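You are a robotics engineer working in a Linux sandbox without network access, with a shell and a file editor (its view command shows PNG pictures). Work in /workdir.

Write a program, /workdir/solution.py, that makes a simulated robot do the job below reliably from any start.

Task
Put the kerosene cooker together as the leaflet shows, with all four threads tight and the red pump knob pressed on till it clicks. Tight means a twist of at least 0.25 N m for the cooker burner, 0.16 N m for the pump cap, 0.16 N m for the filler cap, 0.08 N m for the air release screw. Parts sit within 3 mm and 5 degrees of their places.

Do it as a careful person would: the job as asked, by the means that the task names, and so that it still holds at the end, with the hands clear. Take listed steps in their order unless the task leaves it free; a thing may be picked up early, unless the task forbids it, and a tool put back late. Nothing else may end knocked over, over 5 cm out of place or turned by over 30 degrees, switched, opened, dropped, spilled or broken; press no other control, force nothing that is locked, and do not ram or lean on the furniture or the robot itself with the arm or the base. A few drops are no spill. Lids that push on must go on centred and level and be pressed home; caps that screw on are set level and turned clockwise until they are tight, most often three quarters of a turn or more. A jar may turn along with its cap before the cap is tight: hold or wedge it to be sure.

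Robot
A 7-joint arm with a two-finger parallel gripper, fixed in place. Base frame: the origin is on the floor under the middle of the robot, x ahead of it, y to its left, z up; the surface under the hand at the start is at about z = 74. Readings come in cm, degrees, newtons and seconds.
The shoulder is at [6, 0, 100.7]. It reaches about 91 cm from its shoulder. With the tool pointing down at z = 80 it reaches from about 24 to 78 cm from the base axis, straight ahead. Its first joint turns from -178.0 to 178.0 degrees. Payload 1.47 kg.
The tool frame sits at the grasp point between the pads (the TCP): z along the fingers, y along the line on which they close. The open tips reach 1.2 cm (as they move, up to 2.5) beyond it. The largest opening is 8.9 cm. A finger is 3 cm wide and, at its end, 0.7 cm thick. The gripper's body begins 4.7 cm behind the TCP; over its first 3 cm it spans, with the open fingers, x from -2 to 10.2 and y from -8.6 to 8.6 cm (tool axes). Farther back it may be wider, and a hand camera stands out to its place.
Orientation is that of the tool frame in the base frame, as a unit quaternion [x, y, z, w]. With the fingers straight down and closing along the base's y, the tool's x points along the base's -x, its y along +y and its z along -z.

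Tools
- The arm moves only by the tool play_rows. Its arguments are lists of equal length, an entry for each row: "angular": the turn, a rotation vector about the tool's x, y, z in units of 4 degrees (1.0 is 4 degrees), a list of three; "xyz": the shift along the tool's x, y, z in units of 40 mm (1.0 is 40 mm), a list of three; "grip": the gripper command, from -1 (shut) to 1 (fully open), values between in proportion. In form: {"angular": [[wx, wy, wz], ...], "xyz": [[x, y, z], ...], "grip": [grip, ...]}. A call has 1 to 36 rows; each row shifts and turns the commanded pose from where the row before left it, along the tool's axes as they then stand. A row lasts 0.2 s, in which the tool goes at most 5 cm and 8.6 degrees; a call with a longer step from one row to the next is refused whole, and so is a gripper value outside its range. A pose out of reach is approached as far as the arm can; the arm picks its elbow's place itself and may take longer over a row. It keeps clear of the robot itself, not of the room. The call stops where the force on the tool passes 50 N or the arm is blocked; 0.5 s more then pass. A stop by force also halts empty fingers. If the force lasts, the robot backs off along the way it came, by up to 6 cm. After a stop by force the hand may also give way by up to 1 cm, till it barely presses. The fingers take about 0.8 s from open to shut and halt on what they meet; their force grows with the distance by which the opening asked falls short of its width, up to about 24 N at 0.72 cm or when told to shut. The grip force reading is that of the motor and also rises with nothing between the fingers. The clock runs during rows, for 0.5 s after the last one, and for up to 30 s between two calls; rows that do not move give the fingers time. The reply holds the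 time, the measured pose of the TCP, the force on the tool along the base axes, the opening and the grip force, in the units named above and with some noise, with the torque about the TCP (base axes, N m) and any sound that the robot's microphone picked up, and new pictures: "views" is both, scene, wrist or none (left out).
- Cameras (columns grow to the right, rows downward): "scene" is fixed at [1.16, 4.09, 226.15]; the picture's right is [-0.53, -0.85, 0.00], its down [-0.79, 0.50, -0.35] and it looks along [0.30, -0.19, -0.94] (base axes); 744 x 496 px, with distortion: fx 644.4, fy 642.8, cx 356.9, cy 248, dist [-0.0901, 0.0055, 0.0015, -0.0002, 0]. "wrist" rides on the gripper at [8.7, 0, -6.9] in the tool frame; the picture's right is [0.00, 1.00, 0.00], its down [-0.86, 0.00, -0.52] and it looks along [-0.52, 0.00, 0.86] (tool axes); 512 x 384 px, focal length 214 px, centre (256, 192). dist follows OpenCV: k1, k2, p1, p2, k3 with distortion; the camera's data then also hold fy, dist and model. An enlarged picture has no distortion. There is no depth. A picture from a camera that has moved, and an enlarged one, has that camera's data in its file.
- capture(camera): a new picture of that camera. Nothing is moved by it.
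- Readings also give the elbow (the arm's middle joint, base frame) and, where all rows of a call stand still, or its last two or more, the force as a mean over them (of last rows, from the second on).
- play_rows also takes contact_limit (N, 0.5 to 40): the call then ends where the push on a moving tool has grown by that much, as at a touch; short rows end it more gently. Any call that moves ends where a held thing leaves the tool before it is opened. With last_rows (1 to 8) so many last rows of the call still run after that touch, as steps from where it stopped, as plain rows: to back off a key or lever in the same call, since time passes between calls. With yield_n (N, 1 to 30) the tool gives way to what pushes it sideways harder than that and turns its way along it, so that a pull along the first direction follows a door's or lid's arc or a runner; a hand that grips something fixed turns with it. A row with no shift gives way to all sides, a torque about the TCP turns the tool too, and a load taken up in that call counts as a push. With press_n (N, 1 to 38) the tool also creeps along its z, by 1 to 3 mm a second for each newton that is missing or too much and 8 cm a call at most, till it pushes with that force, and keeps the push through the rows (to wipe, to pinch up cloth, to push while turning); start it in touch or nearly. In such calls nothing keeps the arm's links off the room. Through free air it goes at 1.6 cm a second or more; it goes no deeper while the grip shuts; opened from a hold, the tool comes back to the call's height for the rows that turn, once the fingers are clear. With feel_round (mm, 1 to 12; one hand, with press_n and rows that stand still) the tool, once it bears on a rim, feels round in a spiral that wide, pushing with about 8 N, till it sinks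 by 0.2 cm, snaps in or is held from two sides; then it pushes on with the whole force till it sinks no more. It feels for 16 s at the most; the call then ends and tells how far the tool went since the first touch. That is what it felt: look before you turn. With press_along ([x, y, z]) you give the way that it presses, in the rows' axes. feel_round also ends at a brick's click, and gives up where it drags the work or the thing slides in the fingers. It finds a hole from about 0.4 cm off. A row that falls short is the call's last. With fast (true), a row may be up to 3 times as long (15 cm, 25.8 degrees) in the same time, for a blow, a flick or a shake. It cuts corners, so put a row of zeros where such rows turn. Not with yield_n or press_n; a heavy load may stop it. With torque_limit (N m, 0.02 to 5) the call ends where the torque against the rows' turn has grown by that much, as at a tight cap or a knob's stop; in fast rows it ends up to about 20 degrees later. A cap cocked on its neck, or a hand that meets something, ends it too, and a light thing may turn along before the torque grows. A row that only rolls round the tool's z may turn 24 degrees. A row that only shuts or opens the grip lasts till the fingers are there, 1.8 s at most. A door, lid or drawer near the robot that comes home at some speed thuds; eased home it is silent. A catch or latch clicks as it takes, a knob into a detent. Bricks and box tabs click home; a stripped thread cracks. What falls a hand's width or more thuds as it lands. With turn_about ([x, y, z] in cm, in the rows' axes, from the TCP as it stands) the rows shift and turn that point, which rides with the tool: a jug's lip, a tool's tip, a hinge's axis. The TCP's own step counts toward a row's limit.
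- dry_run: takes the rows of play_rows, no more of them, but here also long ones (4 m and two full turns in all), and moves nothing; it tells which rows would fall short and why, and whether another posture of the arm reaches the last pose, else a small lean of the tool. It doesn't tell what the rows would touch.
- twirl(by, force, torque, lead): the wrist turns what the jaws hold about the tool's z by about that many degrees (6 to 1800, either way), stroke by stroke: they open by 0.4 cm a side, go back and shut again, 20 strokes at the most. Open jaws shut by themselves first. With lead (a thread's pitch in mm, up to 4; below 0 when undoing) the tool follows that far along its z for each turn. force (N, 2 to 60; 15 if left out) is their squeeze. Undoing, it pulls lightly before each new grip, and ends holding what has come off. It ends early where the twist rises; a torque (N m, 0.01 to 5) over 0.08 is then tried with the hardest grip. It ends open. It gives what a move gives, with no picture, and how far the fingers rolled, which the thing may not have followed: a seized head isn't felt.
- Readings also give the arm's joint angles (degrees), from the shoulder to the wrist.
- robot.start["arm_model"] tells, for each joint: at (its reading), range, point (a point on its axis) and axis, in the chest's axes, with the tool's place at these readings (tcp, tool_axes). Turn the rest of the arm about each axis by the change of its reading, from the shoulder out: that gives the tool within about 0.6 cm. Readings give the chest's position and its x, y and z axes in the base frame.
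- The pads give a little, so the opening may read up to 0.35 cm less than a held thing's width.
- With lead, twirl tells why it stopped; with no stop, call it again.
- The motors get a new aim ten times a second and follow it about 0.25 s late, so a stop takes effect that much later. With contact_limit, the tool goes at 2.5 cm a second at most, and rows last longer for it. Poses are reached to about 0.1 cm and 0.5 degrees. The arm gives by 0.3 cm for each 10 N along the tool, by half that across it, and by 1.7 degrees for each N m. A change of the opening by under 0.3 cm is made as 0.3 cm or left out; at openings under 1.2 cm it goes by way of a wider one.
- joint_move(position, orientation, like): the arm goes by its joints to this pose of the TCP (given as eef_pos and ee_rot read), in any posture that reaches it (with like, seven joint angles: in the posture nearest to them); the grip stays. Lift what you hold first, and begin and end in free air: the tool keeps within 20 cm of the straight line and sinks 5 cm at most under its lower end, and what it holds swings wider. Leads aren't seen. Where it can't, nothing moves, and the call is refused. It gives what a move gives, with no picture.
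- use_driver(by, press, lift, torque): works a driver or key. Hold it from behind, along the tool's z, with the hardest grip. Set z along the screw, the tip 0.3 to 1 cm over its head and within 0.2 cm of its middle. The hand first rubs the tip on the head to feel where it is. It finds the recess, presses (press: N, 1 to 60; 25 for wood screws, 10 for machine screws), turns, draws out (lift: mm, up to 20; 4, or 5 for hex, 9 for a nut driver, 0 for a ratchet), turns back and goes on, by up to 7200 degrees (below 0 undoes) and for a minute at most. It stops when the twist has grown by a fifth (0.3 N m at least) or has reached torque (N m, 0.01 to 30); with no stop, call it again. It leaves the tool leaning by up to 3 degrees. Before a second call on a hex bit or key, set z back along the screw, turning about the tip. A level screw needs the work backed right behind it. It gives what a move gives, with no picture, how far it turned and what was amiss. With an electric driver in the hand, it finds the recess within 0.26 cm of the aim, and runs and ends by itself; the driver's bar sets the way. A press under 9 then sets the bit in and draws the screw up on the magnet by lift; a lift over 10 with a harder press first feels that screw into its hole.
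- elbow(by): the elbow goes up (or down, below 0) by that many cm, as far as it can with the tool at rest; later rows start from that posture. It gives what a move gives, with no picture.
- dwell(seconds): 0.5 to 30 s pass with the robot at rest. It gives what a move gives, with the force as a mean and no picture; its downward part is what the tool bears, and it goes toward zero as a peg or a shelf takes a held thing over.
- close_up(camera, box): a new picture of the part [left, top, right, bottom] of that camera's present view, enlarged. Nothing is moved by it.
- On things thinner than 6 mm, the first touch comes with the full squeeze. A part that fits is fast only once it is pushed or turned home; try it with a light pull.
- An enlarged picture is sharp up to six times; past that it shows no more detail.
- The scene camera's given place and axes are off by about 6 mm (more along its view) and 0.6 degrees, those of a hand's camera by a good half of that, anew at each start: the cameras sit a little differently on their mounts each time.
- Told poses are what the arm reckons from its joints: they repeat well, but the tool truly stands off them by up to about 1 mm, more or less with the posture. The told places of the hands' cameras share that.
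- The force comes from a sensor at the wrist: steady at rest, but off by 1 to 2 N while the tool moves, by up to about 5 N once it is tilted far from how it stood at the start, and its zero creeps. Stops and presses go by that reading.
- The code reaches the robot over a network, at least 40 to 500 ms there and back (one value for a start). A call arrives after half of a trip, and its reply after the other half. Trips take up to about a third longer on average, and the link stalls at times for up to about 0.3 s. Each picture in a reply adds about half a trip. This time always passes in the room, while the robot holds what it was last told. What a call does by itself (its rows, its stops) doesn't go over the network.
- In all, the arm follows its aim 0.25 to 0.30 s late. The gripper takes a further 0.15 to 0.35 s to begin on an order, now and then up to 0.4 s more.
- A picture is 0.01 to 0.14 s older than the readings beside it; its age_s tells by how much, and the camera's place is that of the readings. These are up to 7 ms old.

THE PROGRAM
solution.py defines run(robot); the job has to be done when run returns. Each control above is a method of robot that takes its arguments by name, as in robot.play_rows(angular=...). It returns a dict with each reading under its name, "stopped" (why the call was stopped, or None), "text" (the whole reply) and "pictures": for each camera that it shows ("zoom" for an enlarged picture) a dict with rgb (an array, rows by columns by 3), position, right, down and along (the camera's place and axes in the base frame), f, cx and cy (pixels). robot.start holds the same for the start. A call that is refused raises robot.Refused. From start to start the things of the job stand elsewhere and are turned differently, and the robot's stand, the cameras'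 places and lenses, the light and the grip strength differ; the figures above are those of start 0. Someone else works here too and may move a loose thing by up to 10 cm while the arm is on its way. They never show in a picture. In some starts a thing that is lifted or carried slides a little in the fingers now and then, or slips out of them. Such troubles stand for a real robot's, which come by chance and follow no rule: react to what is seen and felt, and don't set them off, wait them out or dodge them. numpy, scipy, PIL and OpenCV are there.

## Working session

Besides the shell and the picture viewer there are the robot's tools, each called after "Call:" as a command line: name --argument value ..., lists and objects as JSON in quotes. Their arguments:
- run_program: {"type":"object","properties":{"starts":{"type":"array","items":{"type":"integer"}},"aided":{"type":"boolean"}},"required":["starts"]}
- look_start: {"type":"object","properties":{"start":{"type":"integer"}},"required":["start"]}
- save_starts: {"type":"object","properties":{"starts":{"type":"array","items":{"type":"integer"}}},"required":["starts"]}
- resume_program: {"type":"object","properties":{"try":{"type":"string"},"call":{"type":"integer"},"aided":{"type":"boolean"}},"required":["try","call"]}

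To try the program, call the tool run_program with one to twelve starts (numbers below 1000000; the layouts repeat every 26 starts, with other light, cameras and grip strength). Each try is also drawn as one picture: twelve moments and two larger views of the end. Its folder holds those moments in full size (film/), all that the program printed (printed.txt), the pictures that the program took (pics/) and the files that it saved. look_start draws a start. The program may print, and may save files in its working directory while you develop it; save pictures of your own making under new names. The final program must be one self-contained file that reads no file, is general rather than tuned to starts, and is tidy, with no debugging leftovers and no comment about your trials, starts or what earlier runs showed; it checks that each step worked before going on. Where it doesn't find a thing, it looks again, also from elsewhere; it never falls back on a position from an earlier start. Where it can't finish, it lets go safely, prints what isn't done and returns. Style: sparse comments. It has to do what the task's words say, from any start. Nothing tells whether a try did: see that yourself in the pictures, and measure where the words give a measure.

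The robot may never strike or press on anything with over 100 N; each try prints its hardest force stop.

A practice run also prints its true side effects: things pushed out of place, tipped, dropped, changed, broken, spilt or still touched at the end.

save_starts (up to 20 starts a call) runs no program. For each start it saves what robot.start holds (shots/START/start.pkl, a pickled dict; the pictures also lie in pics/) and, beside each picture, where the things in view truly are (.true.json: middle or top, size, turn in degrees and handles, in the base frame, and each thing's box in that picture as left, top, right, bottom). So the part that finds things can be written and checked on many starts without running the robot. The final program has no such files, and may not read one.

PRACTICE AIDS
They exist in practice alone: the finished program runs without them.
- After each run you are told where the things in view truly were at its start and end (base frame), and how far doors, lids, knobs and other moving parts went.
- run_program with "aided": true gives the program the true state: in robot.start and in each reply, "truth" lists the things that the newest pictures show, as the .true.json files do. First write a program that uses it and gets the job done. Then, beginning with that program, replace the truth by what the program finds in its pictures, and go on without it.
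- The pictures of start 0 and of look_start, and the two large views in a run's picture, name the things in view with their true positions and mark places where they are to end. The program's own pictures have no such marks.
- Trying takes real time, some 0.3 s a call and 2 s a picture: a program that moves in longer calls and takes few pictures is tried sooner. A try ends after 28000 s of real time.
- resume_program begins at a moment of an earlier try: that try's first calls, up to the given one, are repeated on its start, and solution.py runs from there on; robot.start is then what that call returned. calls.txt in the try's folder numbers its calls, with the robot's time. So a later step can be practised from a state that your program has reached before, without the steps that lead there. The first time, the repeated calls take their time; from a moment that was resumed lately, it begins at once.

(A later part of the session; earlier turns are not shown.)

```bash
cd /workdir && cat -n src/h_job.py
```

```text
     1	
     2	
     3	# ---------------------------------------------------------------- the job
     4	
     5	class Lost(Trouble):
     6	    """A thing is not where it was."""
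     7	
     8	    def __init__(self, name):
     9	        super().__init__(f'the {name} is not where it was')
    10	        self.name = name
    11	
    12	
    13	class Job(Scene):
    14	    def prepare(self):
    15	        survey = self.sweep()
    16	        if self.note(survey, ['body']):
    17	            self.seek(['body'])
    18	        self.calibrate()
    19	        for picture, _ in survey.views:
    20	            picture.camera = picture.told @ twist(self.arm.mount)
    21	        self.inland = survey.table_top()
    22	        stocked = [name for stock in STOCK.values() for name in stock]
    23	        missing = self.note(survey, [name for name in LOOKS if name not in ('body', *stocked)])
    24	        if set(missing) - {'leaflet'}:
    25	            self.seek([name for name in missing if name != 'leaflet'])
    26	
    27	    def draw_near(self):
    28	        """Slides the body a little towards the arm if an upright hand would not reach the tank's threads."""
    29	        arm, body = self.arm, self.where['body']
    30	        bearing, far = max((arm.polar(body @ pose([*s, 0]))[:2] for s in (VALVE, PUMP)), key=lambda p: p[1])
    31	        if far < 68.5 or self.drawn:
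    32	            return
    33	        others = self.scenery('body', *self.carried_by('body'))
    34	        rim = lines([(-8.6, -8.6, 0.5), (22.3, -9.7, 0.5), (22.3, 9.7, 0.5), (-8.6, 8.6, 0.5)], 1, True)[:, :3]
    35	        shift = max((turn('z', bearing + aside) @ [-min(far - 66.5, 3.8), 0, 0] for aside in (0, 15, -15, 30, -30)),
    36	                    key=lambda s: round(min(others.distance(apply(body, rim) + s).min(), 0.5), 1))
    37	        neck = body @ pose([*FILLER, 0])
    38	        takes = [neck @ NECK.tool(bearing - heading(body[:3, 0]), lean) for lean in NECK.leans]
    39	        take = next(T for T in takes if arm.slack(raised(T, 7)) > 0.7)
    40	        arm.open(NECK.width + 1.6)
    41	        self.travel(raised(take, 7))
    42	        take = pose([*self.find_mark('filler') - neck[:2, 3], 0]) @ take
    43	        arm.move(raised(take, 2))
    44	        self.close_on(take, NECK.width, 'body')
    45	        arm.move(pose(shift) @ take, 0.2)
    46	        self.drawn = True
    47	        arm.open(NECK.width + 1.6)
    48	        arm.rise(6)
    49	        self.seek(['body'])
    50	
    51	    # ---- taking hold and letting go
    52	
    53	    def sight_part(self, part, span):
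    54	        spin = {PAN_SUPPORT: 2, AIR_SCREW: 8}.get(part.shape, 0) * span
    55	        return self.sight(part.shape, self.where[part.name], [span, span, 0, 0, 0, spin], part.name)
    56	
    57	    def check(self, part, span):
    58	        """Looks closely at a part that is about to be taken."""
    59	        match = self.sight_part(part, span)
    60	        if match.score < CLEAR:
    61	            raise Lost(part.name)
    62	        self.where[part.name] = match.pose
    63	        return match.pose
    64	
    65	    def close_on(self, take, width, name):
    66	        arm = self.arm
    67	        arm.settle(take)
    68	        arm.move(take, 0.3, contact_limit=6)
    69	        if arm.pose[2, 3] > take[2, 3] + 0.3:
    70	            raise Lost(name)
    71	        arm.open(0)
    72	        if abs(arm.opening - width) > 0.4:
    73	            arm.open(max(width, arm.opening) + 1.6)
    74	            raise Lost(name)
    75	
    76	    def pick(self, part, grip, take):
    77	        arm = self.arm
    78	        tool = inverse(self.where[part.name]) @ take
    79	        clear = apply(self.where[part.name], part.shape.edges[:, :3])[:, 2].max() - (take @ [0, 0, 2.5, 1])[2]
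    80	        arm.open(grip.width + 1.6)
    81	        self.travel(raised(take, max(7, clear + 2)))
    82	        arm.move(raised(self.check(part, 1.2) @ tool, clear + 1))
    83	        self.close_on(self.check(part, 0.4) @ tool, grip.width, part.name)
    84	        self.load = part, inverse(arm.pose) @ self.where[part.name]
    85	        self.carrier.pop(part.name, None)
    86	        arm.rise(5, 1.0)
    87	        self.still_held()
    88	
    89	    def still_held(self):
    90	        if self.load and self.arm.opening < 0.2:
    91	            part = self.load[0]
    92	            self.where[part.name], self.load = self.held_pose(), None
    93	            raise Lost(part.name)
    94	
    95	    def in_hand(self):
    96	        """Looks at how the part sits between the fingers: as it was, sunk and tipped, or slid any way."""
    97	        arm, part = self.arm, self.load[0]
    98	        arm.rest()
    99	        self.still_held()
   100	        yaw = hand_angles(arm.pose)[0]
   101	        pad, T = pose(apply(arm.pose, [0, 0, finger_tip(arm.opening) - 0.7]), turn('z', yaw)), self.held_pose()
   102	        best = self.sight(part.shape, T, [0, 0.12, 0, 0, 0, 0], part.name, pivot=pad)
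   103	        sunk, slid = (locate(best.pictures, part.shape, T, [x, 0.1, 1.2, 0, 12, 0], pad, best.others) for x in (0, 0.8))
   104	        if sunk.score > best.score and (abs(sunk.x[2]) > 0.12 or abs(sunk.x[4]) > 1.5):
   105	            best = sunk
   106	        if slid.score > max(best.score + 0.08, CLEAR):
   107	            best = slid
   108	        self.load = part, inverse(arm.pose) @ best.pose
   109	
   110	    def release(self):
   111	        part = self.load[0]
   112	        self.where[part.name], self.load = self.held_pose(), None
   113	        self.arm.open(self.arm.opening + 1.2)
   114	
   115	    # ---- setting parts in their places
   116	
   117	    def mark(self, name):
   118	        """The shape and pose of a fitting of the body or a part on it, and the thing that it belongs to."""
   119	        if name in MARKS:
   120	            shape, (x, y, _) = MARKS[name]
   121	            return shape, self.where['body'] @ pose([x, y, 0]), 'body'
   122	        return SPIGOT if name in LEGS else SHAPES[name], self.where[name], name
   123	
   124	    def find_mark(self, name):
   125	        shape, T, owner = self.mark(name)
   126	        match = self.sight(shape, T, [1, 1, 0, 0, 0, 0], owner)
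   127	        if match.score < CLEAR:
   128	            raise Lost('body')
   129	        if owner in ('body', 'burner'):
   130	            self.place('body', pose(match.pose[:3, 3] - T[:3, 3]) @ self.where['body'])
   131	        return match.pose[:2, 3]
   132	
   133	    def viewpoint(self, put):
   134	        """A pose of the tool over put from which the held part leaves its marks in sight."""
   135	        (part, held), (balls, scenery) = self.load, self.bulk()
   136	        lowest, ahead, rated = np.clip(2.2 + 1.6 * part.radius, 4.5, 7), turn('z', hand_angles(put)[0])[:, 0], []
   137	        for back, extra in itertools.product((0, 1.5, 3, 4.5), (0, 2, 4)):
   138	            G = pose((part.entry + lowest + extra) * UP - back * ahead) @ put
   139	            eye, blocks = (G @ CAMERA)[:3, 3], (gripper(self.arm.opening) + part.shape.at(held)).at(G)
   140	            seen = []
   141	            for shape, T, owner in map(self.mark, part.marks):
   142	                points = shape.at(T).outline(eye)[:, :3]
   143	                seen.append(1 - np.mean(blocks.hides(points, eye, True) | self.scenery(owner, part.name).hides(points, eye)))
   144	            gap = self.room(between(raised(put, part.entry + 1), G, 1.5), balls, scenery).min()
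   145	            rated.append((min(np.mean(seen), 0.9) - 0.015 * (back + extra) + min(gap - 0.3, self.arm.slack(G) - 0.6, 0), G))
   146	        return max(rated, key=lambda r: r[0])[1]
   147	
   148	    def aim(self, part):
   149	        """Looks at what the part goes on, and gives its seat as each of those marks places it."""
   150	        if part.marks is not LEGS:
   151	            spots = [self.find_mark(mark) for mark in part.marks]
   152	            seat = self.where['body'] @ part.seat
   153	            return [pose([*spot, seat[2, 3]], seat[:3, :3]) for spot in spots]
   154	        pairs = []
   155	        for leg in LEGS:
   156	            with contextlib.suppress(Lost):
   157	                pairs.append(((self.where['body'] @ PART[leg].seat)[:2, 3], self.find_mark(leg)))
   158	        if len(pairs) < 2:
   159	            raise Lost('body')
   160	        was, now = np.array(pairs).transpose(1, 0, 2)
   161	        angle = np.angle(np.vdot((was - was.mean(0)) @ [1, 1j], (now - now.mean(0)) @ [1, 1j]), True)
   162	        return [pose([*now.mean(0), 0], turn('z', angle)) @ pose([*-was.mean(0), 0]) @ self.where['body'] @ part.seat]
   163	
   164	    def goal_for(self, seat):
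   165	        """The tool's pose that stands the held part on the seat, turned as little as may be."""
   166	        T = self.held_pose()
   167	        R = Rotation.align_vectors([UP], [T[:3, 2]])[0].as_matrix() @ T[:3, :3]
   168	        if self.load[0].shape is PAN_SUPPORT:
   169	            R = seat[:3, :3] @ turn('z', 90 * round(heading((seat[:3, :3].T @ R)[:, 0]) / 90))
   170	        return pose(seat[:3, 3], R) @ inverse(self.load[1])
   171	
   172	    def lower(self, goals, entry):
   173	        """Lowers the held part past each mark in turn until it touches; gives how far it stays above its goal."""
   174	        arm = self.arm
   175	        arm.move(raised(goals[0], entry + 0.6))
   176	        for goal in goals:
   177	            arm.settle(goal, self.load[1][:3, 3])
   178	            if arm.sink_to(goal[2, 3] + (-0.6 if goal is goals[-1] else 1.5), 5):
   179	                break
   180	        self.still_held()
   181	        return arm.pose[2, 3] - goals[-1][2, 3]
   182	
   183	    def put_on(self, part):
   184	        """Lowers the held part on to its seat, and lets go once it has sunk as far as it should."""
   185	        arm = self.arm
   186	        _, put = self.plan_put(part, inverse(self.load[1]), arm.opening, self.where['body'] @ part.seat, part.symmetry)
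   187	        if put is None:
   188	            raise Trouble(f'the seat of the {part.name} is out of reach')
   189	        above = self.viewpoint(put)
   190	        for attempt in range(3):
   191	            self.travel(above)
   192	            self.in_hand()
   193	            seats = [raised(seat, part.loose) for seat in self.aim(part)]
   194	            goals = [self.goal_for(seat) for seat in seats]
   195	            high = self.lower(goals, part.entry - part.loose)
   196	            if attempt and high > 0.25:
   197	                arm.press(8, feel_round=3)
   198	                self.still_held()
   199	                high = arm.pose[2, 3] - goals[-1][2, 3]
   200	            if -0.4 < high < 0.25:
   201	                self.release()
   202	                self.where[part.name] = pose(seats[-1][:3, 3], turn('z', heading(self.where[part.name][:3, 0])))
   203	                self.carrier[part.name] = 'body'
   204	                return
   205	            arm.rise(part.entry - high + 1.5, 0.7)
   206	        raise Lost('body')
   207	
   208	    def tighten(self, part):
   209	        """Turns it clockwise, stroke by stroke, until the wrist feels more than the twist asked."""
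   210	        arm, thread, T = self.arm, part.thread, self.where[part.name]
   211	        grip, wide, enough = thread.grip or part.grip, part.grip.width + 1.2, 1.25 * thread.twist + 0.04
   212	        bearing, half = arm.polar(T)[0], thread.stroke / 2
   213	        first = (heading(T[:3, 0]) - bearing + 30) % 180 - 30 if thread.grip else half
   214	        arm.open(wide)
   215	        arm.move(pose(T[:3, 3]) @ grip.tool(hand_angles(arm.pose)[0], 0), 0.3)
   216	        arm.roll(arm.present()[3] - first, 24)
   217	        arm.settle(T)
   218	        for _ in range(int(1.5 * 360 * thread.depth / thread.pitch / thread.stroke) + 3):
   219	            zero, stroke = arm.state['moment'][2], arm.present()[3] + half
   220	            arm.open(0)
   221	            if abs(arm.opening - grip.width) > 0.4:
   222	                break
   223	            if arm.roll(stroke, 15, thread.pitch * stroke / 360, torque_limit=enough):
   224	                for _ in range(6):
   225	                    arm.roll(1.5, 0.5)
   226	                    if arm.state['moment'][2] - zero > enough:
   227	                        self.where[part.name] = pose(raised(T, -thread.depth)[:3, 3], turn('z', hand_angles(arm.pose)[0]))
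   228	                        arm.open(wide)
   229	                        return
   230	            arm.open(wide)
   231	            arm.roll(-180 if thread.grip else arm.present()[3] - half, 24)
   232	        arm.open(wide)
   233	        raise Lost(part.name)
   234	
   235	    def press_home(self, part):
   236	        """Presses on its top with the shut fingers until it clicks."""
   237	        arm, T = self.arm, self.where[part.name]
   238	        top = pose(T[:3, 3] + (part.height + finger_tip(0)) * UP, hand_axes(hand_angles(arm.pose)[0]))
   239	        arm.rise(top[2, 3] + 1 - arm.pose[2, 3], 1.0)
   240	        arm.open(0)
   241	        arm.move(raised(top, 0.8))
   242	        arm.settle(top)
   243	        arm.sink_to(top[2, 3] - 0.6, 4)
   244	        for force in (20, 30, 38):
   245	            if re.search('heard:.*(snap|click)', arm.press(force)['text']):
   246	                arm.rise(1.5, 0.3)
   247	                arm.open(part.grip.width + 1.2)
   248	                self.where[part.name] = raised(T, -part.snap)
   249	                return
   250	        raise Trouble(f'the {part.name} did not click')
   251	
   252	    def confirm(self, part):
   253	        """Draws back, and looks whether the part sits in its place."""
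   254	        self.arm.rise(6)
   255	        match = self.sight_part(part, 0.7)
   256	        if match.score < CLEAR or np.hypot(*match.x[:2]) > 0.4:
   257	            raise Lost(part.name)
   258	
   259	    # ---- the air screw lies on its side
   260	
   261	    def flip_spot(self, part):
   262	        """A free place where the lying screw can be stood up."""
   263	        arm, scenery, spots = self.arm, self.scenery(part.name), []
   264	        for bearing, distance in itertools.product(range(-140, 141, 4), (46, 50, 54)):
   265	            x, y, _ = arm.from_polar(bearing, distance, 0, 0, 0)[:3, 3]
   266	            if self.inland[tuple(np.round(([x, y] - CELLS[0, 0]) / CELL).astype(int))] > 6:
   267	                T = standing(x, y, bearing - 90) @ SCREW_LYING
   268	                spots.append((min(4, self.flip_room(T, scenery)) - apart(T, self.where[part.name]) / 100, T))
   269	        return max(spots, key=lambda spot: spot[0])[1]
   270	
   271	    def flip_poses(self, T):
   272	        """The tool's poses from taking the screw that lies at T to setting it upright there."""
   273	        take = T @ WING_FLIP.tool(90, WING_FLIP.leans[0])
   274	        middle = pose(apply(T, [0, 0, 1.3]), take[:3, :3])
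   275	        return [middle @ pose(R=turn('y', -a)) @ inverse(middle) @ take for a in np.linspace(0, FLIP, 17)]
   276	
   277	    def flip_room(self, T, scenery):
   278	        poses = self.flip_poses(T)
   279	        poses = [raised(G, h) for G in poses[::4] for h in (0.5, 5)]
   280	        if abs(self.arm.polar(poses[0])[3]) > 12 or min(self.arm.slack(G) for G in poses) < 1:
   281	            return -np.inf
   282	        return self.room(poses, hand_balls(4.6), scenery).min()
   283	
   284	    def lay(self, spot):
   285	        """Sets the held part down at that place on the table."""
   286	        arm, part = self.arm, self.load[0]
   287	        self.travel(raised(spot @ inverse(self.load[1]), 5))
   288	        self.in_hand()
   289	        put = spot @ inverse(self.load[1])
   290	        arm.move(raised(put, 0.7))
   291	        arm.sink_to(put[2, 3] - 0.5, 4)
   292	        self.still_held()
   293	        self.release()
   294	        self.where[part.name] = spot
   295	        arm.rise(6)
   296	
   297	    def stand_up(self, part):
   298	        arm = self.arm
   299	        if self.flip_room(self.where[part.name], self.scenery(part.name)) < 2:
   300	            spot = self.flip_spot(part)
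   301	            self.pick(part, WING_ENDS, self.plan(part, WING_ENDS, spot, 360))
   302	            self.lay(spot)
   303	        self.pick(part, WING_FLIP, self.flip_poses(self.where[part.name])[0])
   304	        poses = [raised(G, 5) for G in self.flip_poses(self.where[part.name])]
   305	        arm.follow(poses + between(poses[-1], raised(poses[-1], -3.5), 2))
   306	        self.still_held()
   307	        arm.sink_to(poses[-1][2, 3] - 5, 3)
   308	        foot = self.held_pose()
   309	        self.release()
   310	        arm.rise(6, 1.0)
   311	        self.where[part.name] = standing(foot[0, 3], foot[1, 3], heading(foot[:3, 0]))
   312	
   313	    # ---- when something is amiss
   314	
   315	    def stands_at(self, part, T, carrier):
   316	        """Goes and looks whether the part stands there."""
   317	        self.peer(T, max(24, T[2, 3] - TABLE + part.height + 10))
   318	        match = self.sight(part.shape, T, [0.6, 0.6, 0, 0, 0, 90 if part.shape is AIR_SCREW else 0], part.name)
   319	        if match.score > CLEAR + 0.07:
   320	            self.where[part.name], self.carrier[part.name] = pose(T[:3, 3], match.pose[:3, :3]), carrier
   321	        return part.name in self.carrier
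   322	
   323	    def find_again(self, name):
   324	        """Looks for a thing in its place on the body, then in its stand, then on the table."""
   325	        self.carrier.pop(name, None)
   326	        if name in PART:
   327	            seat = raised(self.where['body'] @ PART[name].seat, PART[name].loose)
   328	            if apart(self.where[name], seat) < 6 and self.stands_at(PART[name], seat, 'body'):
   329	                return
   330	        for stand, stock in STOCK.items():
   331	            if name in stock:
   332	                self.seek([stand])
   333	                if self.stands_at(PART[name], self.where[stand] @ stock[name], stand):
   334	                    return
   335	        self.seek([name])
   336	
   337	    def recover(self, trouble):
   338	        """Draws back, and looks for what was missed."""
   339	        self.arm.rise(np.clip(TABLE + 30 - self.arm.pose[2, 3], 0.1, 8), 1.0)
   340	        try:
   341	            self.still_held()
   342	        except Lost as lost:
   343	            trouble = lost
   344	        if isinstance(trouble, Lost):
   345	            self.find_again(trouble.name)
   346	
   347	    def withdraw(self):
   348	        """Puts back what is still held, and takes the open hand clear."""
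   349	        with contextlib.suppress(Trouble, self.arm.robot.Refused):
   350	            self.recover(None)
   351	            if self.load:
   352	                self.lay(self.where[self.load[0].name])
   353	        if not self.load:
   354	            self.arm.open(WIDEST)
   355	        self.arm.rise(np.clip(TABLE + 32 - self.arm.pose[2, 3], 0.1, 15))
   356	
   357	    # ---- the steps
   358	
   359	    def fit(self, part):
   360	        if not self.load and self.carrier.get(part.name) != 'body':
   361	            self.draw_near()
   362	            if tilt(self.where[part.name]) > 45:
   363	                self.stand_up(part)
   364	            self.pick(part, part.grip, self.plan(part, part.grip, self.where['body'] @ part.seat, part.symmetry))
   365	        if self.load:
   366	            self.put_on(part)
   367	        if part.thread:
   368	            self.tighten(part)
   369	        if part.snap:
   370	            self.press_home(part)
   371	        self.confirm(part)
   372	
   373	    def do(self, part):
   374	        trouble = None
   375	        for _ in range(6):
   376	            try:
   377	                if trouble:
   378	                    self.recover(trouble)
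   379	                return self.fit(part)
   380	            except Trouble as new:
   381	                print(f'{part.name}: {new}')
   382	                trouble = new
   383	        raise trouble
   384	
   385	
   386	def run(robot):
   387	    job, left = Job(Arm(robot)), list(PARTS)
   388	    try:
   389	        job.prepare()
   390	        while left:
   391	            job.do(left[0])
   392	            left.pop(0)
   393	        print('The cooker is put together.')
   394	    except (Trouble, robot.Refused) as trouble:
   395	        print(f'Stopped: {trouble}. Not fitted: {", ".join(part.name for part in left)}.')
   396	    job.withdraw()
```

```bash
cd /workdir && cat -n src/g_scene.py
```

```text
     1	
     2	
     3	# ---------------------------------------------------------------- where things are, and the ways between them
     4	
     5	class Scene:
     6	    def __init__(self, arm):
     7	        self.arm = arm
     8	        self.where = {}
     9	        self.carrier = {}
    10	        self.load = None
    11	        self.tint = self.inland = None
    12	        self.drawn = False
    13	
    14	    def scenery(self, *left_out):
    15	        places = {**self.where, self.load[0].name: self.held_pose()} if self.load else self.where
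    16	        return sum((SHAPES[name].at(T) for name, T in places.items() if name not in left_out), Shape())
    17	
    18	    def carried_by(self, name):
    19	        return [rider for rider, carrier in self.carrier.items() if carrier == name]
    20	
    21	    def place(self, name, T):
    22	        """Notes where a thing is; what it carries goes with it."""
    23	        if name in self.where:
    24	            for rider in self.carried_by(name):
    25	                self.where[rider] = T @ inverse(self.where[name]) @ self.where[rider]
    26	        else:
    27	            for rider, seat in STOCK.get(name, {}).items():
    28	                self.where[rider], self.carrier[rider] = T @ seat, name
    29	        self.where[name] = T
    30	
    31	    def held_pose(self):
    32	        return self.arm.pose @ self.load[1]
    33	
    34	    # ---- room to move
    35	
    36	    def room(self, poses, balls, scenery):
    37	        """For each pose of the tool, the least gap from the scenery to the balls and the forearm."""
    38	        points = np.array([np.vstack([apply(T, balls[:, :3]), self.arm.forearm(T)]) for T in poses])
    39	        return (scenery.distance(points) - np.r_[balls[:, 3], [FOREARM] * 3]).min(1)
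    40	
    41	    def gaps(self, tools, opening, scenery):
    42	        """The same for a hand that comes straight down to each of those poses."""
    43	        return np.min([self.room([raised(T, h) for T in tools], hand_balls(opening), scenery)
    44	                       for h in np.arange(0, 14, 1.5)], 0)
    45	
    46	    def best_tool(self, tools, opening, scenery, lift):
    47	        """Of these poses of the tool, the one with most room and reach up to lift above it, and its worth."""
    48	        arm = self.arm
    49	        rated = [(min(arm.slack(T), arm.slack(raised(T, lift))), abs(arm.polar(T)[3]), T) for T in tools]
    50	        rated = [r for r in rated if r[0] > 0.7 and r[1] < 160]
    51	        if not rated:
    52	            return -np.inf, None
    53	        worth = [6 * min(gap - 0.3, 0) + min(gap, 1.5) + 0.3 * min(slack, 3) - yaw / 300
    54	                 for gap, (slack, yaw, _) in zip(self.gaps([T for _, _, T in rated], opening, scenery), rated)]
    55	        return max(worth), rated[int(np.argmax(worth))][2]
    56	
    57	    def plan_put(self, part, tool, opening, seat, symmetry):
    58	        """The best pose of the tool that stands the part on the seat, and its worth."""
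    59	        nested = [name for name in self.carried_by('body') if apart(self.where[name], seat) < 1 and name != 'pan support']
    60	        return self.best_tool([seat @ pose(R=turn('z', a)) @ tool for a in range(0, 360, symmetry)],
    61	                              opening + 1.2, self.scenery(part.name, *nested), part.entry + 5)
    62	
    63	    def plan(self, part, grip, seat, symmetry, coming=Shape()):
    64	        """The tool's pose at the part from which it is best brought to the seat."""
    65	        here, best = self.where[part.name], (-np.inf, None)
    66	        repeats = [pose(R=turn('z', a)) for a in range(0, 360, 360 if grip.sides and grip.point[0] == 0 else part.symmetry)]
    67	        for lean in grip.leans:
    68	            for side in grip.sides or (0,):
    69	                tool = grip.tool(side, lean)
    70	                worth, take = self.best_tool([here @ R @ tool for R in repeats], grip.width + 1.6,
    71	                                             self.scenery(part.name) + coming, max(7, part.entry + 2))
    72	                worth += self.plan_put(part, tool, grip.width, seat, symmetry)[0] - abs(lean) / 12
    73	                if worth > best[0]:
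    74	                    best = worth, take
    75	            if best[0] > 3.6:
    76	                break
    77	        if best[1] is None:
    78	            raise Trouble(f'the {part.name} is out of reach')
    79	        return best[1]
    80	
    81	    def bulk(self):
    82	        """Balls that wrap the hand and its load, and the scenery without that load."""
    83	        balls = hand_balls(self.arm.opening)
    84	        if not self.load:
    85	            return balls, self.scenery()
    86	        part, held = self.load
    87	        return np.vstack([balls, np.c_[apply(held, part.balls()[:, :3]), part.balls()[:, 3]]]), self.scenery(part.name)
    88	
    89	    def route(self, goal):
    90	        """Up, round the shoulder and down: the lowest such way that is clear."""
    91	        arm, best = self.arm, None
    92	        a, b = arm.present(), arm.polar(goal)
    93	        balls, scenery = self.bulk()
    94	        for height, inward in itertools.product(np.arange(max(a[2], b[2]), 124, 2.0), (0, 8, 16)):
    95	            up, down = ([arm.drawn_in(np.r_[end[:2], z, end[3:]]) for z in np.arange(end[2] + 3, height, 3)]
    96	                        for end in (a, b))
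    97	            length = np.hypot(np.radians(b[0] - a[0]) * max(a[1], b[1]), b[1] - a[1]) + 2 * inward
    98	            n = int(max(1, np.ceil(length / 2.8), np.ceil((abs(b[0] - a[0] + b[3] - a[3]) + abs(b[4] - a[4])) / 7.5)))
    99	            across = [arm.drawn_in((a + t * (b - a)) * [1, 1, 0, 1, 1] + [0, -inward * np.sin(np.pi * t), height, 0, 0])
   100	                      for t in np.linspace(0, 1, n + 1)]
   101	            way = up + across + down[::-1]
   102	            worth = min(self.room(across, balls, scenery).min(), self.room(way, balls, scenery).min() + 1.5, 1.8) \
   103	                + 5 * min(0, min(arm.slack(T) for T in way) - 0.3)
   104	            if best is None or worth > best[0] + 0.1:
   105	                best = worth, way
   106	            if worth >= 1.8:
   107	                break
   108	        stops = [arm.pose] + best[1] + [goal]
   109	        return [T for A, B in zip(stops, stops[1:]) if np.abs(A - B).max() > 1e-3 for T in between(A, B)]
   110	
   111	    def travel(self, goal):
   112	        for _ in range(3):
   113	            way = self.route(goal)
   114	            landing = [T for T in way if apart(T, goal) < 0.1 and T[2, 3] < TABLE + 28 and way[-2][2, 3] > goal[2, 3] + 0.1]
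   115	            stop = self.arm.follow(way[:len(way) - len(landing)]) or self.arm.follow(landing, contact_limit=10)
   116	            if stop not in (None, 'fell short'):
   117	                raise Trouble(f'stopped on the way ({stop})')
   118	            self.arm.straighten()
   119	            if self.arm.is_at(goal, 0.6):
   120	                return
   121	        raise Trouble('the arm does not get to its goal')
   122	
   123	    # ---- looking
   124	
   125	    def overview(self):
   126	        picture = self.arm.overview()
   127	        if self.load:
   128	            picture.hand += self.load[0].shape.at(self.held_pose())
   129	        return picture
   130	
   131	    def peer(self, T, height, aside=0):
   132	        """Takes the camera to where it looks down on that place from about that height."""
   133	        bearing, distance = self.arm.polar(T)[:2]
   134	        near = np.clip(distance - max(0, height - 24), 33, 62)
   135	        self.travel(self.arm.drawn_in(np.array([bearing + aside, near, TABLE + height, 0,
   136	                                                np.clip(1.6 * (distance - near), 0, 25)])))
   137	
   138	    def sweep(self, distance=52, height=118, lean=25):
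   139	        """Overviews round the arm, as far as the table goes."""
   140	        survey, first = Survey(self.tint), self.arm.present()[0]
   141	        for step in (30, -30):
   142	            bearing = first
   143	            while step > 0 and not survey.views or self.goes_on(survey, bearing + 0.8 * step):
   144	                bearing += step if survey.views else 0
   145	                self.travel(self.arm.from_polar(bearing, distance, height, 0, lean))
   146	                survey.add(self.overview())
   147	        self.tint = survey.table
   148	        return survey
   149	
   150	    def goes_on(self, survey, bearing):
   151	        ray = self.arm.shoulder[:2] + np.outer(np.arange(30, 86), turn('z', bearing)[:2, 0])
   152	        return abs(bearing) < 150 and survey.share('bare', 0, ray[None]).sum() > 6
   153	
   154	    def note(self, survey, names):
   155	        """Notes the named things that the survey shows, and gives those that it does not."""
   156	        missing = []
   157	        for group in ALIKE:
   158	            wanted = [name for name in group if name in names]
   159	            if wanted:
   160	                loads = {name: sum((SHAPES[rider].at(inverse(self.where[name]) @ self.where[rider])
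   161	                                    for rider in self.carried_by(name)), Shape()) for name in wanted}
   162	                found = survey.find(loads, self.scenery(*wanted, *[r for w in wanted for r in self.carried_by(w)]))
   163	                for name, T in found.items():
   164	                    if name == 'holder' and name in self.where and T[:3, 0] @ self.where[name][:3, 0] < 0:
   165	                        T = T @ pose(R=turn('z', 180))
   166	                    self.place(name, T)
   167	                missing += [name for name in wanted if name not in found]
   168	        return missing
   169	
   170	    def seek(self, names):
   171	        """Looks for things near where they last were, then all over the table from several distances."""
   172	        if names[0] in self.where:
   173	            survey = Survey(self.tint)
   174	            for aside in (-10, 10):
   175	                self.peer(self.where[names[0]] @ inverse(LOOKS[names[0]][0].offset), 36, aside)
   176	                survey.add(self.overview())
   177	            names = self.note(survey, names)
   178	        for view in ((52, 118, 25), (62, 108, 20), (36, 112, 25)):
   179	            if names:
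   180	                names = self.note(self.sweep(*view), names)
   181	        if names:
   182	            raise Trouble(f'not found: {", ".join(names)}')
   183	
   184	    def calibrate(self):
   185	        """Finds the hand camera's true seat, and the body exactly."""
   186	        arm, body, pictures = self.arm, self.where['body'], []
   187	        bearing, distance = arm.polar(body @ pose([5, 0, 0]))[:2]
   188	        for aside, yaw in ((12, 0), (12, 115), (-12, -115)):
   189	            self.travel(arm.from_polar(bearing + aside, np.clip(distance, 35, 60), TABLE + 31, yaw, 0))
   190	            for fitting in FITTINGS:
   191	                picture = arm.look(apply(body, fitting[1]), 3.2)
   192	                if picture is not None:
   193	                    pictures.append((picture, fitting))
   194	        mount, body = calibrate(pictures, body)
   195	        if np.abs(mount).max() > 2:
   196	            raise Trouble('the views of the body do not agree')
   197	        arm.mount = mount
   198	        self.place('body', body)
   199	
   200	    def sight(self, shape, T, span, owner, **options):
   201	        """Takes a close-up of the shape, which belongs to the thing named owner, and fits it."""
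   202	        picture = self.arm.look(apply(T, shape.edges[:, :3]), 0.3 + max(span[:2]))
   203	        if picture is None:
   204	            return Match([], shape, T, span)
   205	        return locate([picture], shape, T, span, others=self.scenery(owner), **options)
```

```bash
cd /workdir && cat -n src/e_arm.py src/f_parts.py
```

```text
     1	
     2	# ---------------------------------------------------------------- the arm
     3	
     4	CAMERA = pose([8.675, 0, -6.995], np.array([[0, 1, 0], [-0.8558, 0, -0.5173], [-0.5173, 0, 0.8558]]).T)
     5	WIDEST = 8.89
     6	FOREARM = 6.5
     7	
     8	
     9	def between(A, B, step=4.0, angle=8.0):
    10	    """Evenly spaced poses from A (left out) to B."""
    11	    shift, spin = B[:3, 3] - A[:3, 3], Rotation.from_matrix(A[:3, :3].T @ B[:3, :3]).as_rotvec(degrees=True)
    12	    n = int(max(1, np.ceil(np.linalg.norm(shift) / step), np.ceil(np.linalg.norm(spin) / angle)))
    13	    return [pose(shift * i / n) @ A @ twist(np.r_[0, 0, 0, spin * i / n]) for i in range(1, n + 1)]
    14	
    15	
    16	class Arm:
    17	    def __init__(self, robot):
    18	        self.robot, self.state = robot, robot.start
    19	        self.grip, self.resting = 1.0, False
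    20	        self.mount = np.zeros(6)
    21	        self.lens = robot.start['pictures']['wrist']
    22	        model = robot.start['arm_model']
    23	        chest = pose(robot.start['chest position'], np.array(robot.start['chest axes']).T)
    24	        self.zero, self.limits = np.array(model['at']), np.array(model['range'])
    25	        self.pivots, self.axes = apply(chest, model['point']), unit(np.array(model['axis']) @ chest[:3, :3].T)
    26	        self.tool = chest @ pose(model['tcp'], np.array(model['tool_axes']).T)
    27	        self.shoulder = self.pivots[1]
    28	
    29	    @property
    30	    def pose(self):
    31	        return pose(self.state['eef_pos'], Rotation.from_quat(self.state['ee_rot']).as_matrix())
    32	
    33	    @property
    34	    def opening(self):
    35	        return self.state['opening']
    36	
    37	    def polar(self, T):
    38	        """Bearing, distance and height of the tool, its yaw from the bearing, and its lean."""
    39	        out = T[:3, 3] - self.shoulder
    40	        yaw, lean = hand_angles(T)
    41	        return np.array([heading(out), np.hypot(out[0], out[1]), T[2, 3], wrap(yaw - heading(out)), lean])
    42	
    43	    def present(self):
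    44	        """polar() of the tool now, its yaw counted the way that the last joint is wound."""
    45	        now = self.polar(self.pose)
    46	        now[3] = wrap(now[3] + self.state['joint angles'][6]) - self.state['joint angles'][6]
    47	        return now
    48	
    49	    def from_polar(self, bearing, distance, height, yaw, lean):
    50	        x, y, _ = self.shoulder + turn('z', bearing) @ [distance, 0, 0]
    51	        return pose([x, y, height], hand_axes(bearing + yaw, lean))
    52	
    53	    def wrist(self, T):
    54	        """The way from the shoulder to the last joint but one, which stands beside the tool's axis."""
    55	        out = T[:3, 3] - 24.67 * T[:3, 2] - self.shoulder
    56	        return out - 7.6 * unit(out - (out @ T[:3, 2]) * T[:3, 2])
    57	
    58	    def slack(self, T):
    59	        """By how much the pose lies within the arm's reach."""
    60	        out = self.wrist(T)
    61	        return min(64.9 - np.linalg.norm(out), np.linalg.norm(out) - 18, np.hypot(out[0], out[1]) - 11)
    62	
    63	    def drawn_in(self, polar):
    64	        """from_polar(), brought as much nearer to the shoulder as the arm's reach demands."""
    65	        while self.slack(self.from_polar(*polar)) < 0.4 and polar[1] > 45:
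    66	            polar = polar - [0, 0.2, 0, 0, 0]
    67	        return self.from_polar(*polar)
    68	
    69	    def forearm(self, T):
    70	        """Centres of balls of FOREARM's radius that wrap the wrist and the forearm."""
    71	        out = self.wrist(T)
    72	        return self.shoulder + np.array([out - s * (unit(out) - 0.25 * UP) for s in (0, 7, 14)])
    73	
    74	    def links(self, joints):
    75	        """The tool's pose, and each joint's point and axis."""
    76	        T, points, axes = np.eye(4), [], []
    77	        for point, axis, angle in zip(self.pivots, self.axes, joints - self.zero):
    78	            points.append(apply(T, point))
    79	            axes.append(T[:3, :3] @ axis)
    80	            T = T @ pose(point) @ twist(np.r_[0, 0, 0, axis * angle]) @ pose(-point)
    81	        return T @ self.tool, np.array(points), np.array(axes)
    82	
    83	    def posture(self, T):
    84	        """Joint angles for the pose with the elbow up, or None."""
    85	        bearing, _, _, yaw, _ = self.polar(T)
    86	        joints = np.array([bearing, 17, 0, 86, 0, 69, -yaw])
    87	        for i in range(50):
    88	            now, points, axes = self.links(joints)
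    89	            error = np.r_[T[:3, 3] - now[:3, 3], 20 * cv2.Rodrigues(T[:3, :3] @ now[:3, :3].T)[0].ravel()]
    90	            if i >= 12 and np.linalg.norm(error) < 0.02:
    91	                return joints
    92	            J = np.vstack([np.cross(axes, now[:3, 3] - points).T, 20 * axes.T])
    93	            upright = np.array([0, 0, 1, 0, 0.25, 0, 0]) * (i < 12)
    94	            step = np.linalg.solve(J.T @ J + np.diag(upright + 0.5), J.T @ error - upright * np.radians(joints))
    95	            joints = joints + np.degrees(step) * min(1, 0.35 / (np.abs(step).max() + 1e-9))
    96	            joints = np.clip(joints, self.limits[:, 0] + 4, self.limits[:, 1] - 4)
    97	        return None
    98	
    99	    def call(self, name, **arguments):
   100	        self.state = getattr(self.robot, name)(**arguments)
   101	        self.resting = name == 'dwell'
   102	        return self.state
   103	
   104	    def rest(self):
   105	        if not self.resting:
   106	            self.call('dwell', seconds=0.5)
   107	
   108	    def follow(self, poses, **options):
   109	        """Plays the poses as rows; returns why it stopped, or None."""
   110	        for first in range(0, len(poses), 36):
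   111	            path = [poses[first - 1] if first else self.pose] + poses[first:first + 36]
   112	            steps = [inverse(A) @ B for A, B in zip(path, path[1:])]
   113	            reply = self.call(
   114	                'play_rows', xyz=[(s[:3, 3] / 4).tolist() for s in steps], grip=[self.grip] * len(steps),
   115	                angular=[(Rotation.from_matrix(s[:3, :3]).as_rotvec(degrees=True) / 4).tolist() for s in steps],
   116	                **options)
   117	            if reply['stopped']:
   118	                return reply['stopped']
   119	            if not self.is_at(path[-1], 1.5):
   120	                return 'fell short'
   121	        return None
   122	
   123	    def is_at(self, goal, within):
   124	        error = inverse(goal) @ self.pose
   125	        return np.linalg.norm(error[:3, 3]) < within and np.abs(error[:3, :3] - np.eye(3)).max() < within / 10
   126	
   127	    def move(self, goal, step, **options):
   128	        return self.follow(between(self.pose, goal, step), **options)
   129	
   130	    def rise(self, height, step=2.0):
   131	        """Goes straight up, or as nearly so as the arm reaches."""
   132	        now, n = self.polar(self.pose), int(np.ceil(height / step))
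   133	        return self.follow([self.drawn_in(now + [0, 0, height * (i + 1) / n, 0, 0]) for i in range(n)])
   134	
   135	    def edge_to(self, goal):
   136	        """Goes there slowly, ready to stop at a touch."""
   137	        stop = self.move(goal, 0.5, contact_limit=8)
   138	        if stop:
   139	            raise Trouble(f'something is in the way ({stop})')
   140	
   141	    def sink_to(self, height, force):
   142	        """Goes down to that height, or until it touches something."""
   143	        return self.move(raised(self.pose, height - self.pose[2, 3]), 0.15, contact_limit=force)
   144	
   145	    def settle(self, goal, point=(0, 0, 0), within=0.06):
   146	        """Nudges the tool until the point that rides with it is right over its goal: the joints stick."""
   147	        for _ in range(4):
   148	            self.rest()
   149	            error = apply(goal, point) - apply(self.pose, point)
   150	            if np.hypot(error[0], error[1]) < within:
   151	                return
   152	            self.move(pose(error * [0.7, 0.7, 0]) @ self.pose, 1.0)
   153	
   154	    def open(self, width):
   155	        self.grip = float(np.clip(2 * width / WIDEST - 1, -1, 1))
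   156	        self.call('play_rows', angular=[[0, 0, 0]], xyz=[[0, 0, 0]], grip=[self.grip])
   157	
   158	    def roll(self, degrees, step, lead=0.0, **options):
   159	        """Turns about the tool's z, clockwise from above, and sinks by lead."""
   160	        n = int(np.ceil(abs(degrees) / step))
   161	        return self.call('play_rows', angular=[[0, 0, degrees / n / 4]] * n, xyz=[[0, 0, lead / n / 4]] * n,
   162	                         grip=[self.grip] * n, **options)['stopped']
   163	
   164	    def press(self, force, rows=10, **options):
   165	        """Pushes straight down with that force."""
   166	        return self.call('play_rows', angular=[[0, 0, 0]] * rows, xyz=[[0, 0, 0]] * rows, grip=[self.grip] * rows,
   167	                         press_n=force, press_along=(-self.pose[2, :3]).tolist(), **options)
   168	
   169	    def straighten(self):
   170	        """Brings the elbow back up if it has wandered."""
   171	        joints = self.posture(self.pose)
   172	        if joints is not None and np.abs(joints - self.state['joint angles']).max() > 25:
   173	            with contextlib.suppress(self.robot.Refused):
   174	                if self.pose[2, 3] > TABLE + 30:
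   175	                    self.call('joint_move', position=self.state['eef_pos'], orientation=self.state['ee_rot'],
   176	                              like=joints.tolist())
   177	                else:
   178	                    self.call('elbow', by=20)
   179	
   180	    def snap(self, *rows):
   181	        """One picture, pieced together from rows of equal close-ups."""
   182	        self.rest()
   183	        tiles = [[self.robot.close_up(camera='wrist', box=[float(b) for b in window])['pictures']['zoom']
   184	                  for window in row] for row in rows]
   185	        data = dict(tiles[0][0], rgb=np.vstack([np.hstack([tile['rgb'] for tile in row]) for row in tiles]))
   186	        tool = np.array([data['right'], data['down'], data['along']]).T @ CAMERA[:3, :3].T
   187	        data['position'] = self.pose[:3, 3] + tool @ CAMERA[:3, 3]
   188	        return Picture(data, self.mount, gripper(self.opening).at(self.pose))
   189	
   190	    def overview(self):
   191	        return self.snap(*[[(x, y, x + 160, y + 120) for x in (96, 256)] for y in (0, 120, 240)])
   192	
   193	    def look(self, points, margin):
   194	        """A close-up round the points, or None if they are out of view."""
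   195	        q = apply(inverse(self.pose @ CAMERA @ twist(self.mount)), np.reshape(points, (-1, 3)))
   196	        if q[:, 2].min() < 2:
   197	            return None
   198	        size = np.array(self.lens['rgb'].shape[1::-1])
   199	        uv = self.lens['f'] * q[:, :2] / q[:, 2:] + [self.lens['cx'], self.lens['cy']]
   200	        pad = (self.lens['f'] * margin * np.linalg.norm(q, axis=1) / q[:, 2] ** 2)[:, None]
   201	        low, high = np.clip((uv - pad).min(0), 0, size), np.clip((uv + pad).max(0), 0, size)
   202	        if not ((uv.mean(0) > 0) & (uv.mean(0) < size)).all():
   203	            return None
   204	        half = size / 2 * np.clip(((high - low) / size).max(), 1 / 6, 1)
   205	        middle = np.clip((low + high) / 2, half, size - half)
   206	        return self.snap([np.clip(np.r_[middle - half, middle + half], 0, np.r_[size, size])])
   207	
   208	
   209	
   210	# ---------------------------------------------------------------- the parts and their grips
   211	
   212	LEANS = (0, 8, 15, 22, 28, 34, -8, -16, -24, 42)
   213	
   214	
   215	class Grip:
   216	    """How the fingers take a thing that rests on the table: by that width, at point, their lowest corner at
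   217	    the height low. sides are the ways that the hand may face, if it matters; rest is how the thing lies."""
   218	
   219	    def __init__(self, width, low, point=(0, 0), sides=None, rest=np.eye(4), leans=LEANS):
   220	        self.width, self.low, self.point, self.sides, self.rest, self.leans = width, low, point, sides, rest, leans
   221	
   222	    def tool(self, yaw, lean):
   223	        """The tool's pose in the thing's frame."""
   224	        R, aside = hand_axes(yaw, lean), -0.9 * np.clip(lean / 20, -1, 1) if abs(lean) < 45 else -1.45
   225	        height = self.low + (1.45 - abs(aside)) * abs(np.sin(np.radians(lean)))
   226	        return inverse(self.rest) @ pose(np.r_[self.point, height] - R @ [aside, 0, finger_tip(self.width)], R)
   227	
   228	
   229	class Thread:
   230	    """The twist that is asked, how far it screws down and its pitch, and the grip and stroke that turn it."""
   231	
   232	    def __init__(self, twist, depth, pitch, grip=None, stroke=240):
   233	        self.twist, self.depth, self.pitch, self.grip, self.stroke = twist, depth, pitch, grip, stroke
   234	        self.degrees = 360 * depth / pitch
   235	
   236	
   237	class Part:
   238	    """seat: its foot's place on the body; entry: how far above that it first meets anything; marks: what it
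   239	    passes on its way down; symmetry: the turn that leaves it the same; snap: how far it has to be pressed."""
   240	
   241	    def __init__(self, name, shape, grip, seat, entry, marks, symmetry=15, thread=None, snap=0.0):
   242	        self.name, self.shape, self.grip, self.seat = name, shape, grip, pose(seat)
   243	        self.entry, self.marks, self.symmetry, self.thread, self.snap = entry, marks, symmetry, thread, snap
   244	        self.loose = thread.depth if thread else snap
   245	        self.radius = np.hypot(*shape.edges[:, :2].T).max()
   246	        self.height = shape.edges[:, 2].max()
   247	
   248	    def balls(self):
   249	        """Balls that wrap it, in its own frame."""
   250	        if self.shape is PAN_SUPPORT:
   251	            return np.array([(*(turn('z', a) @ [7.5, y, 1]), 1.4) for a in (0, 90, 180, 270)
   252	                             for y in np.arange(-7.5, 7, 2.5)])
   253	        r = min(self.radius, 1.0)
   254	        ring = [turn('z', a) @ [self.radius - r, 0, 0] for a in range(0, 360, 45 if self.radius > 1 else 360)]
   255	        return np.array([(x, y, z, 1.2 * r) for x, y, _ in ring for z in np.arange(0.5 * r, self.height, 1.2)])
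   256	
   257	
   258	PARTS = [
   259	    Part('spirit cup', CUP, Grip(5.4, 0.25), (0, 0, 5.2), 1.7, ['stud']),
   260	    Part('burner', BURNER, Grip(4.6, 4.5), (0, 0, 5.5), 1.4, ['stud'], thread=Thread(0.25, 0.6, 0.15)),
   261	    Part('inner cap', INNER_CAP, Grip(2.4, 1.4), (0, 0, 10.1), 1.3, ['burner']),
   262	    Part('outer cap', OUTER_CAP, Grip(3.8, 1.5), (0, 0, 10.1), 2.6, ['burner']),
   263	    Part('wind ring', WIND_RING, Grip(5.56, 0.8), (0, 0, 9.8), 3.5, ['burner']),
   264	    *[Part(leg, LEG, Grip(1.2, 10.3), (*s, 1.2), 4.0, [f'socket {leg[-1]}']) for leg, s in zip(LEGS, SOCKETS)],
   265	    Part('pan support', PAN_SUPPORT, Grip(0.5, 0.55, (4.85, 0), (0, 180)), (0, 0, 14.0), 1.4, LEGS, 90),
   266	    Part('air screw', AIR_SCREW, Grip(2.96, 1.2, sides=(90, -90)), (*VALVE, 11.2), 1.0, ['valve'],
   267	         thread=Thread(0.08, 0.6, 0.1, Grip(0.5, 1.3), 180)),
   268	    Part('filler cap', FILLER_CAP, Grip(3.2, 0.25), (*FILLER, 11.1), 1.0, ['filler'], thread=Thread(0.16, 0.3, 0.1)),
   269	    Part('plunger', PLUNGER, Grip(0.68, 7.7), (*PUMP, 6.0), 6.2, ['pump']),
   270	    Part('pump cap', PUMP_CAP, Grip(3.2, 0.25), (*PUMP, 11.2), 4.6, ['plunger', 'pump'], thread=Thread(0.16, 0.3, 0.1)),
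   271	    Part('knob', KNOB, Grip(2.6, 0.3), (*PUMP, 14.75), 1.1, ['plunger'], snap=0.2),
   272	]
   273	PART = {part.name: part for part in PARTS}
   274	WING_ENDS = Grip(2.96, 0.12, (0, -0.7), (90, -90), SCREW_LYING)
   275	WING_FLIP = Grip(2.96, 0.1, (0, -0.5), (90,), SCREW_LYING, (58,))
   276	FLIP = 96
   277	NECK = Grip(2.0, 10.9)
   278	
   279	SHAPES = {'body': BODY, 'holder': HOLDER, 'block': BLOCK, 'leaflet': LEAFLET, **{p.name: p.shape for p in PARTS}}
   280	MARKS = dict(zip(['stud', 'valve', 'filler', 'pump', 'socket 1', 'socket 2', 'socket 3', 'socket 4'], FITTINGS))
   281	STOCK = {'holder': {leg: pose([x, 0, 0.6]) for leg, x in zip(LEGS, LEG_HOLES)}, 'block': {'plunger': pose([0, 0, 0.6])}}
```

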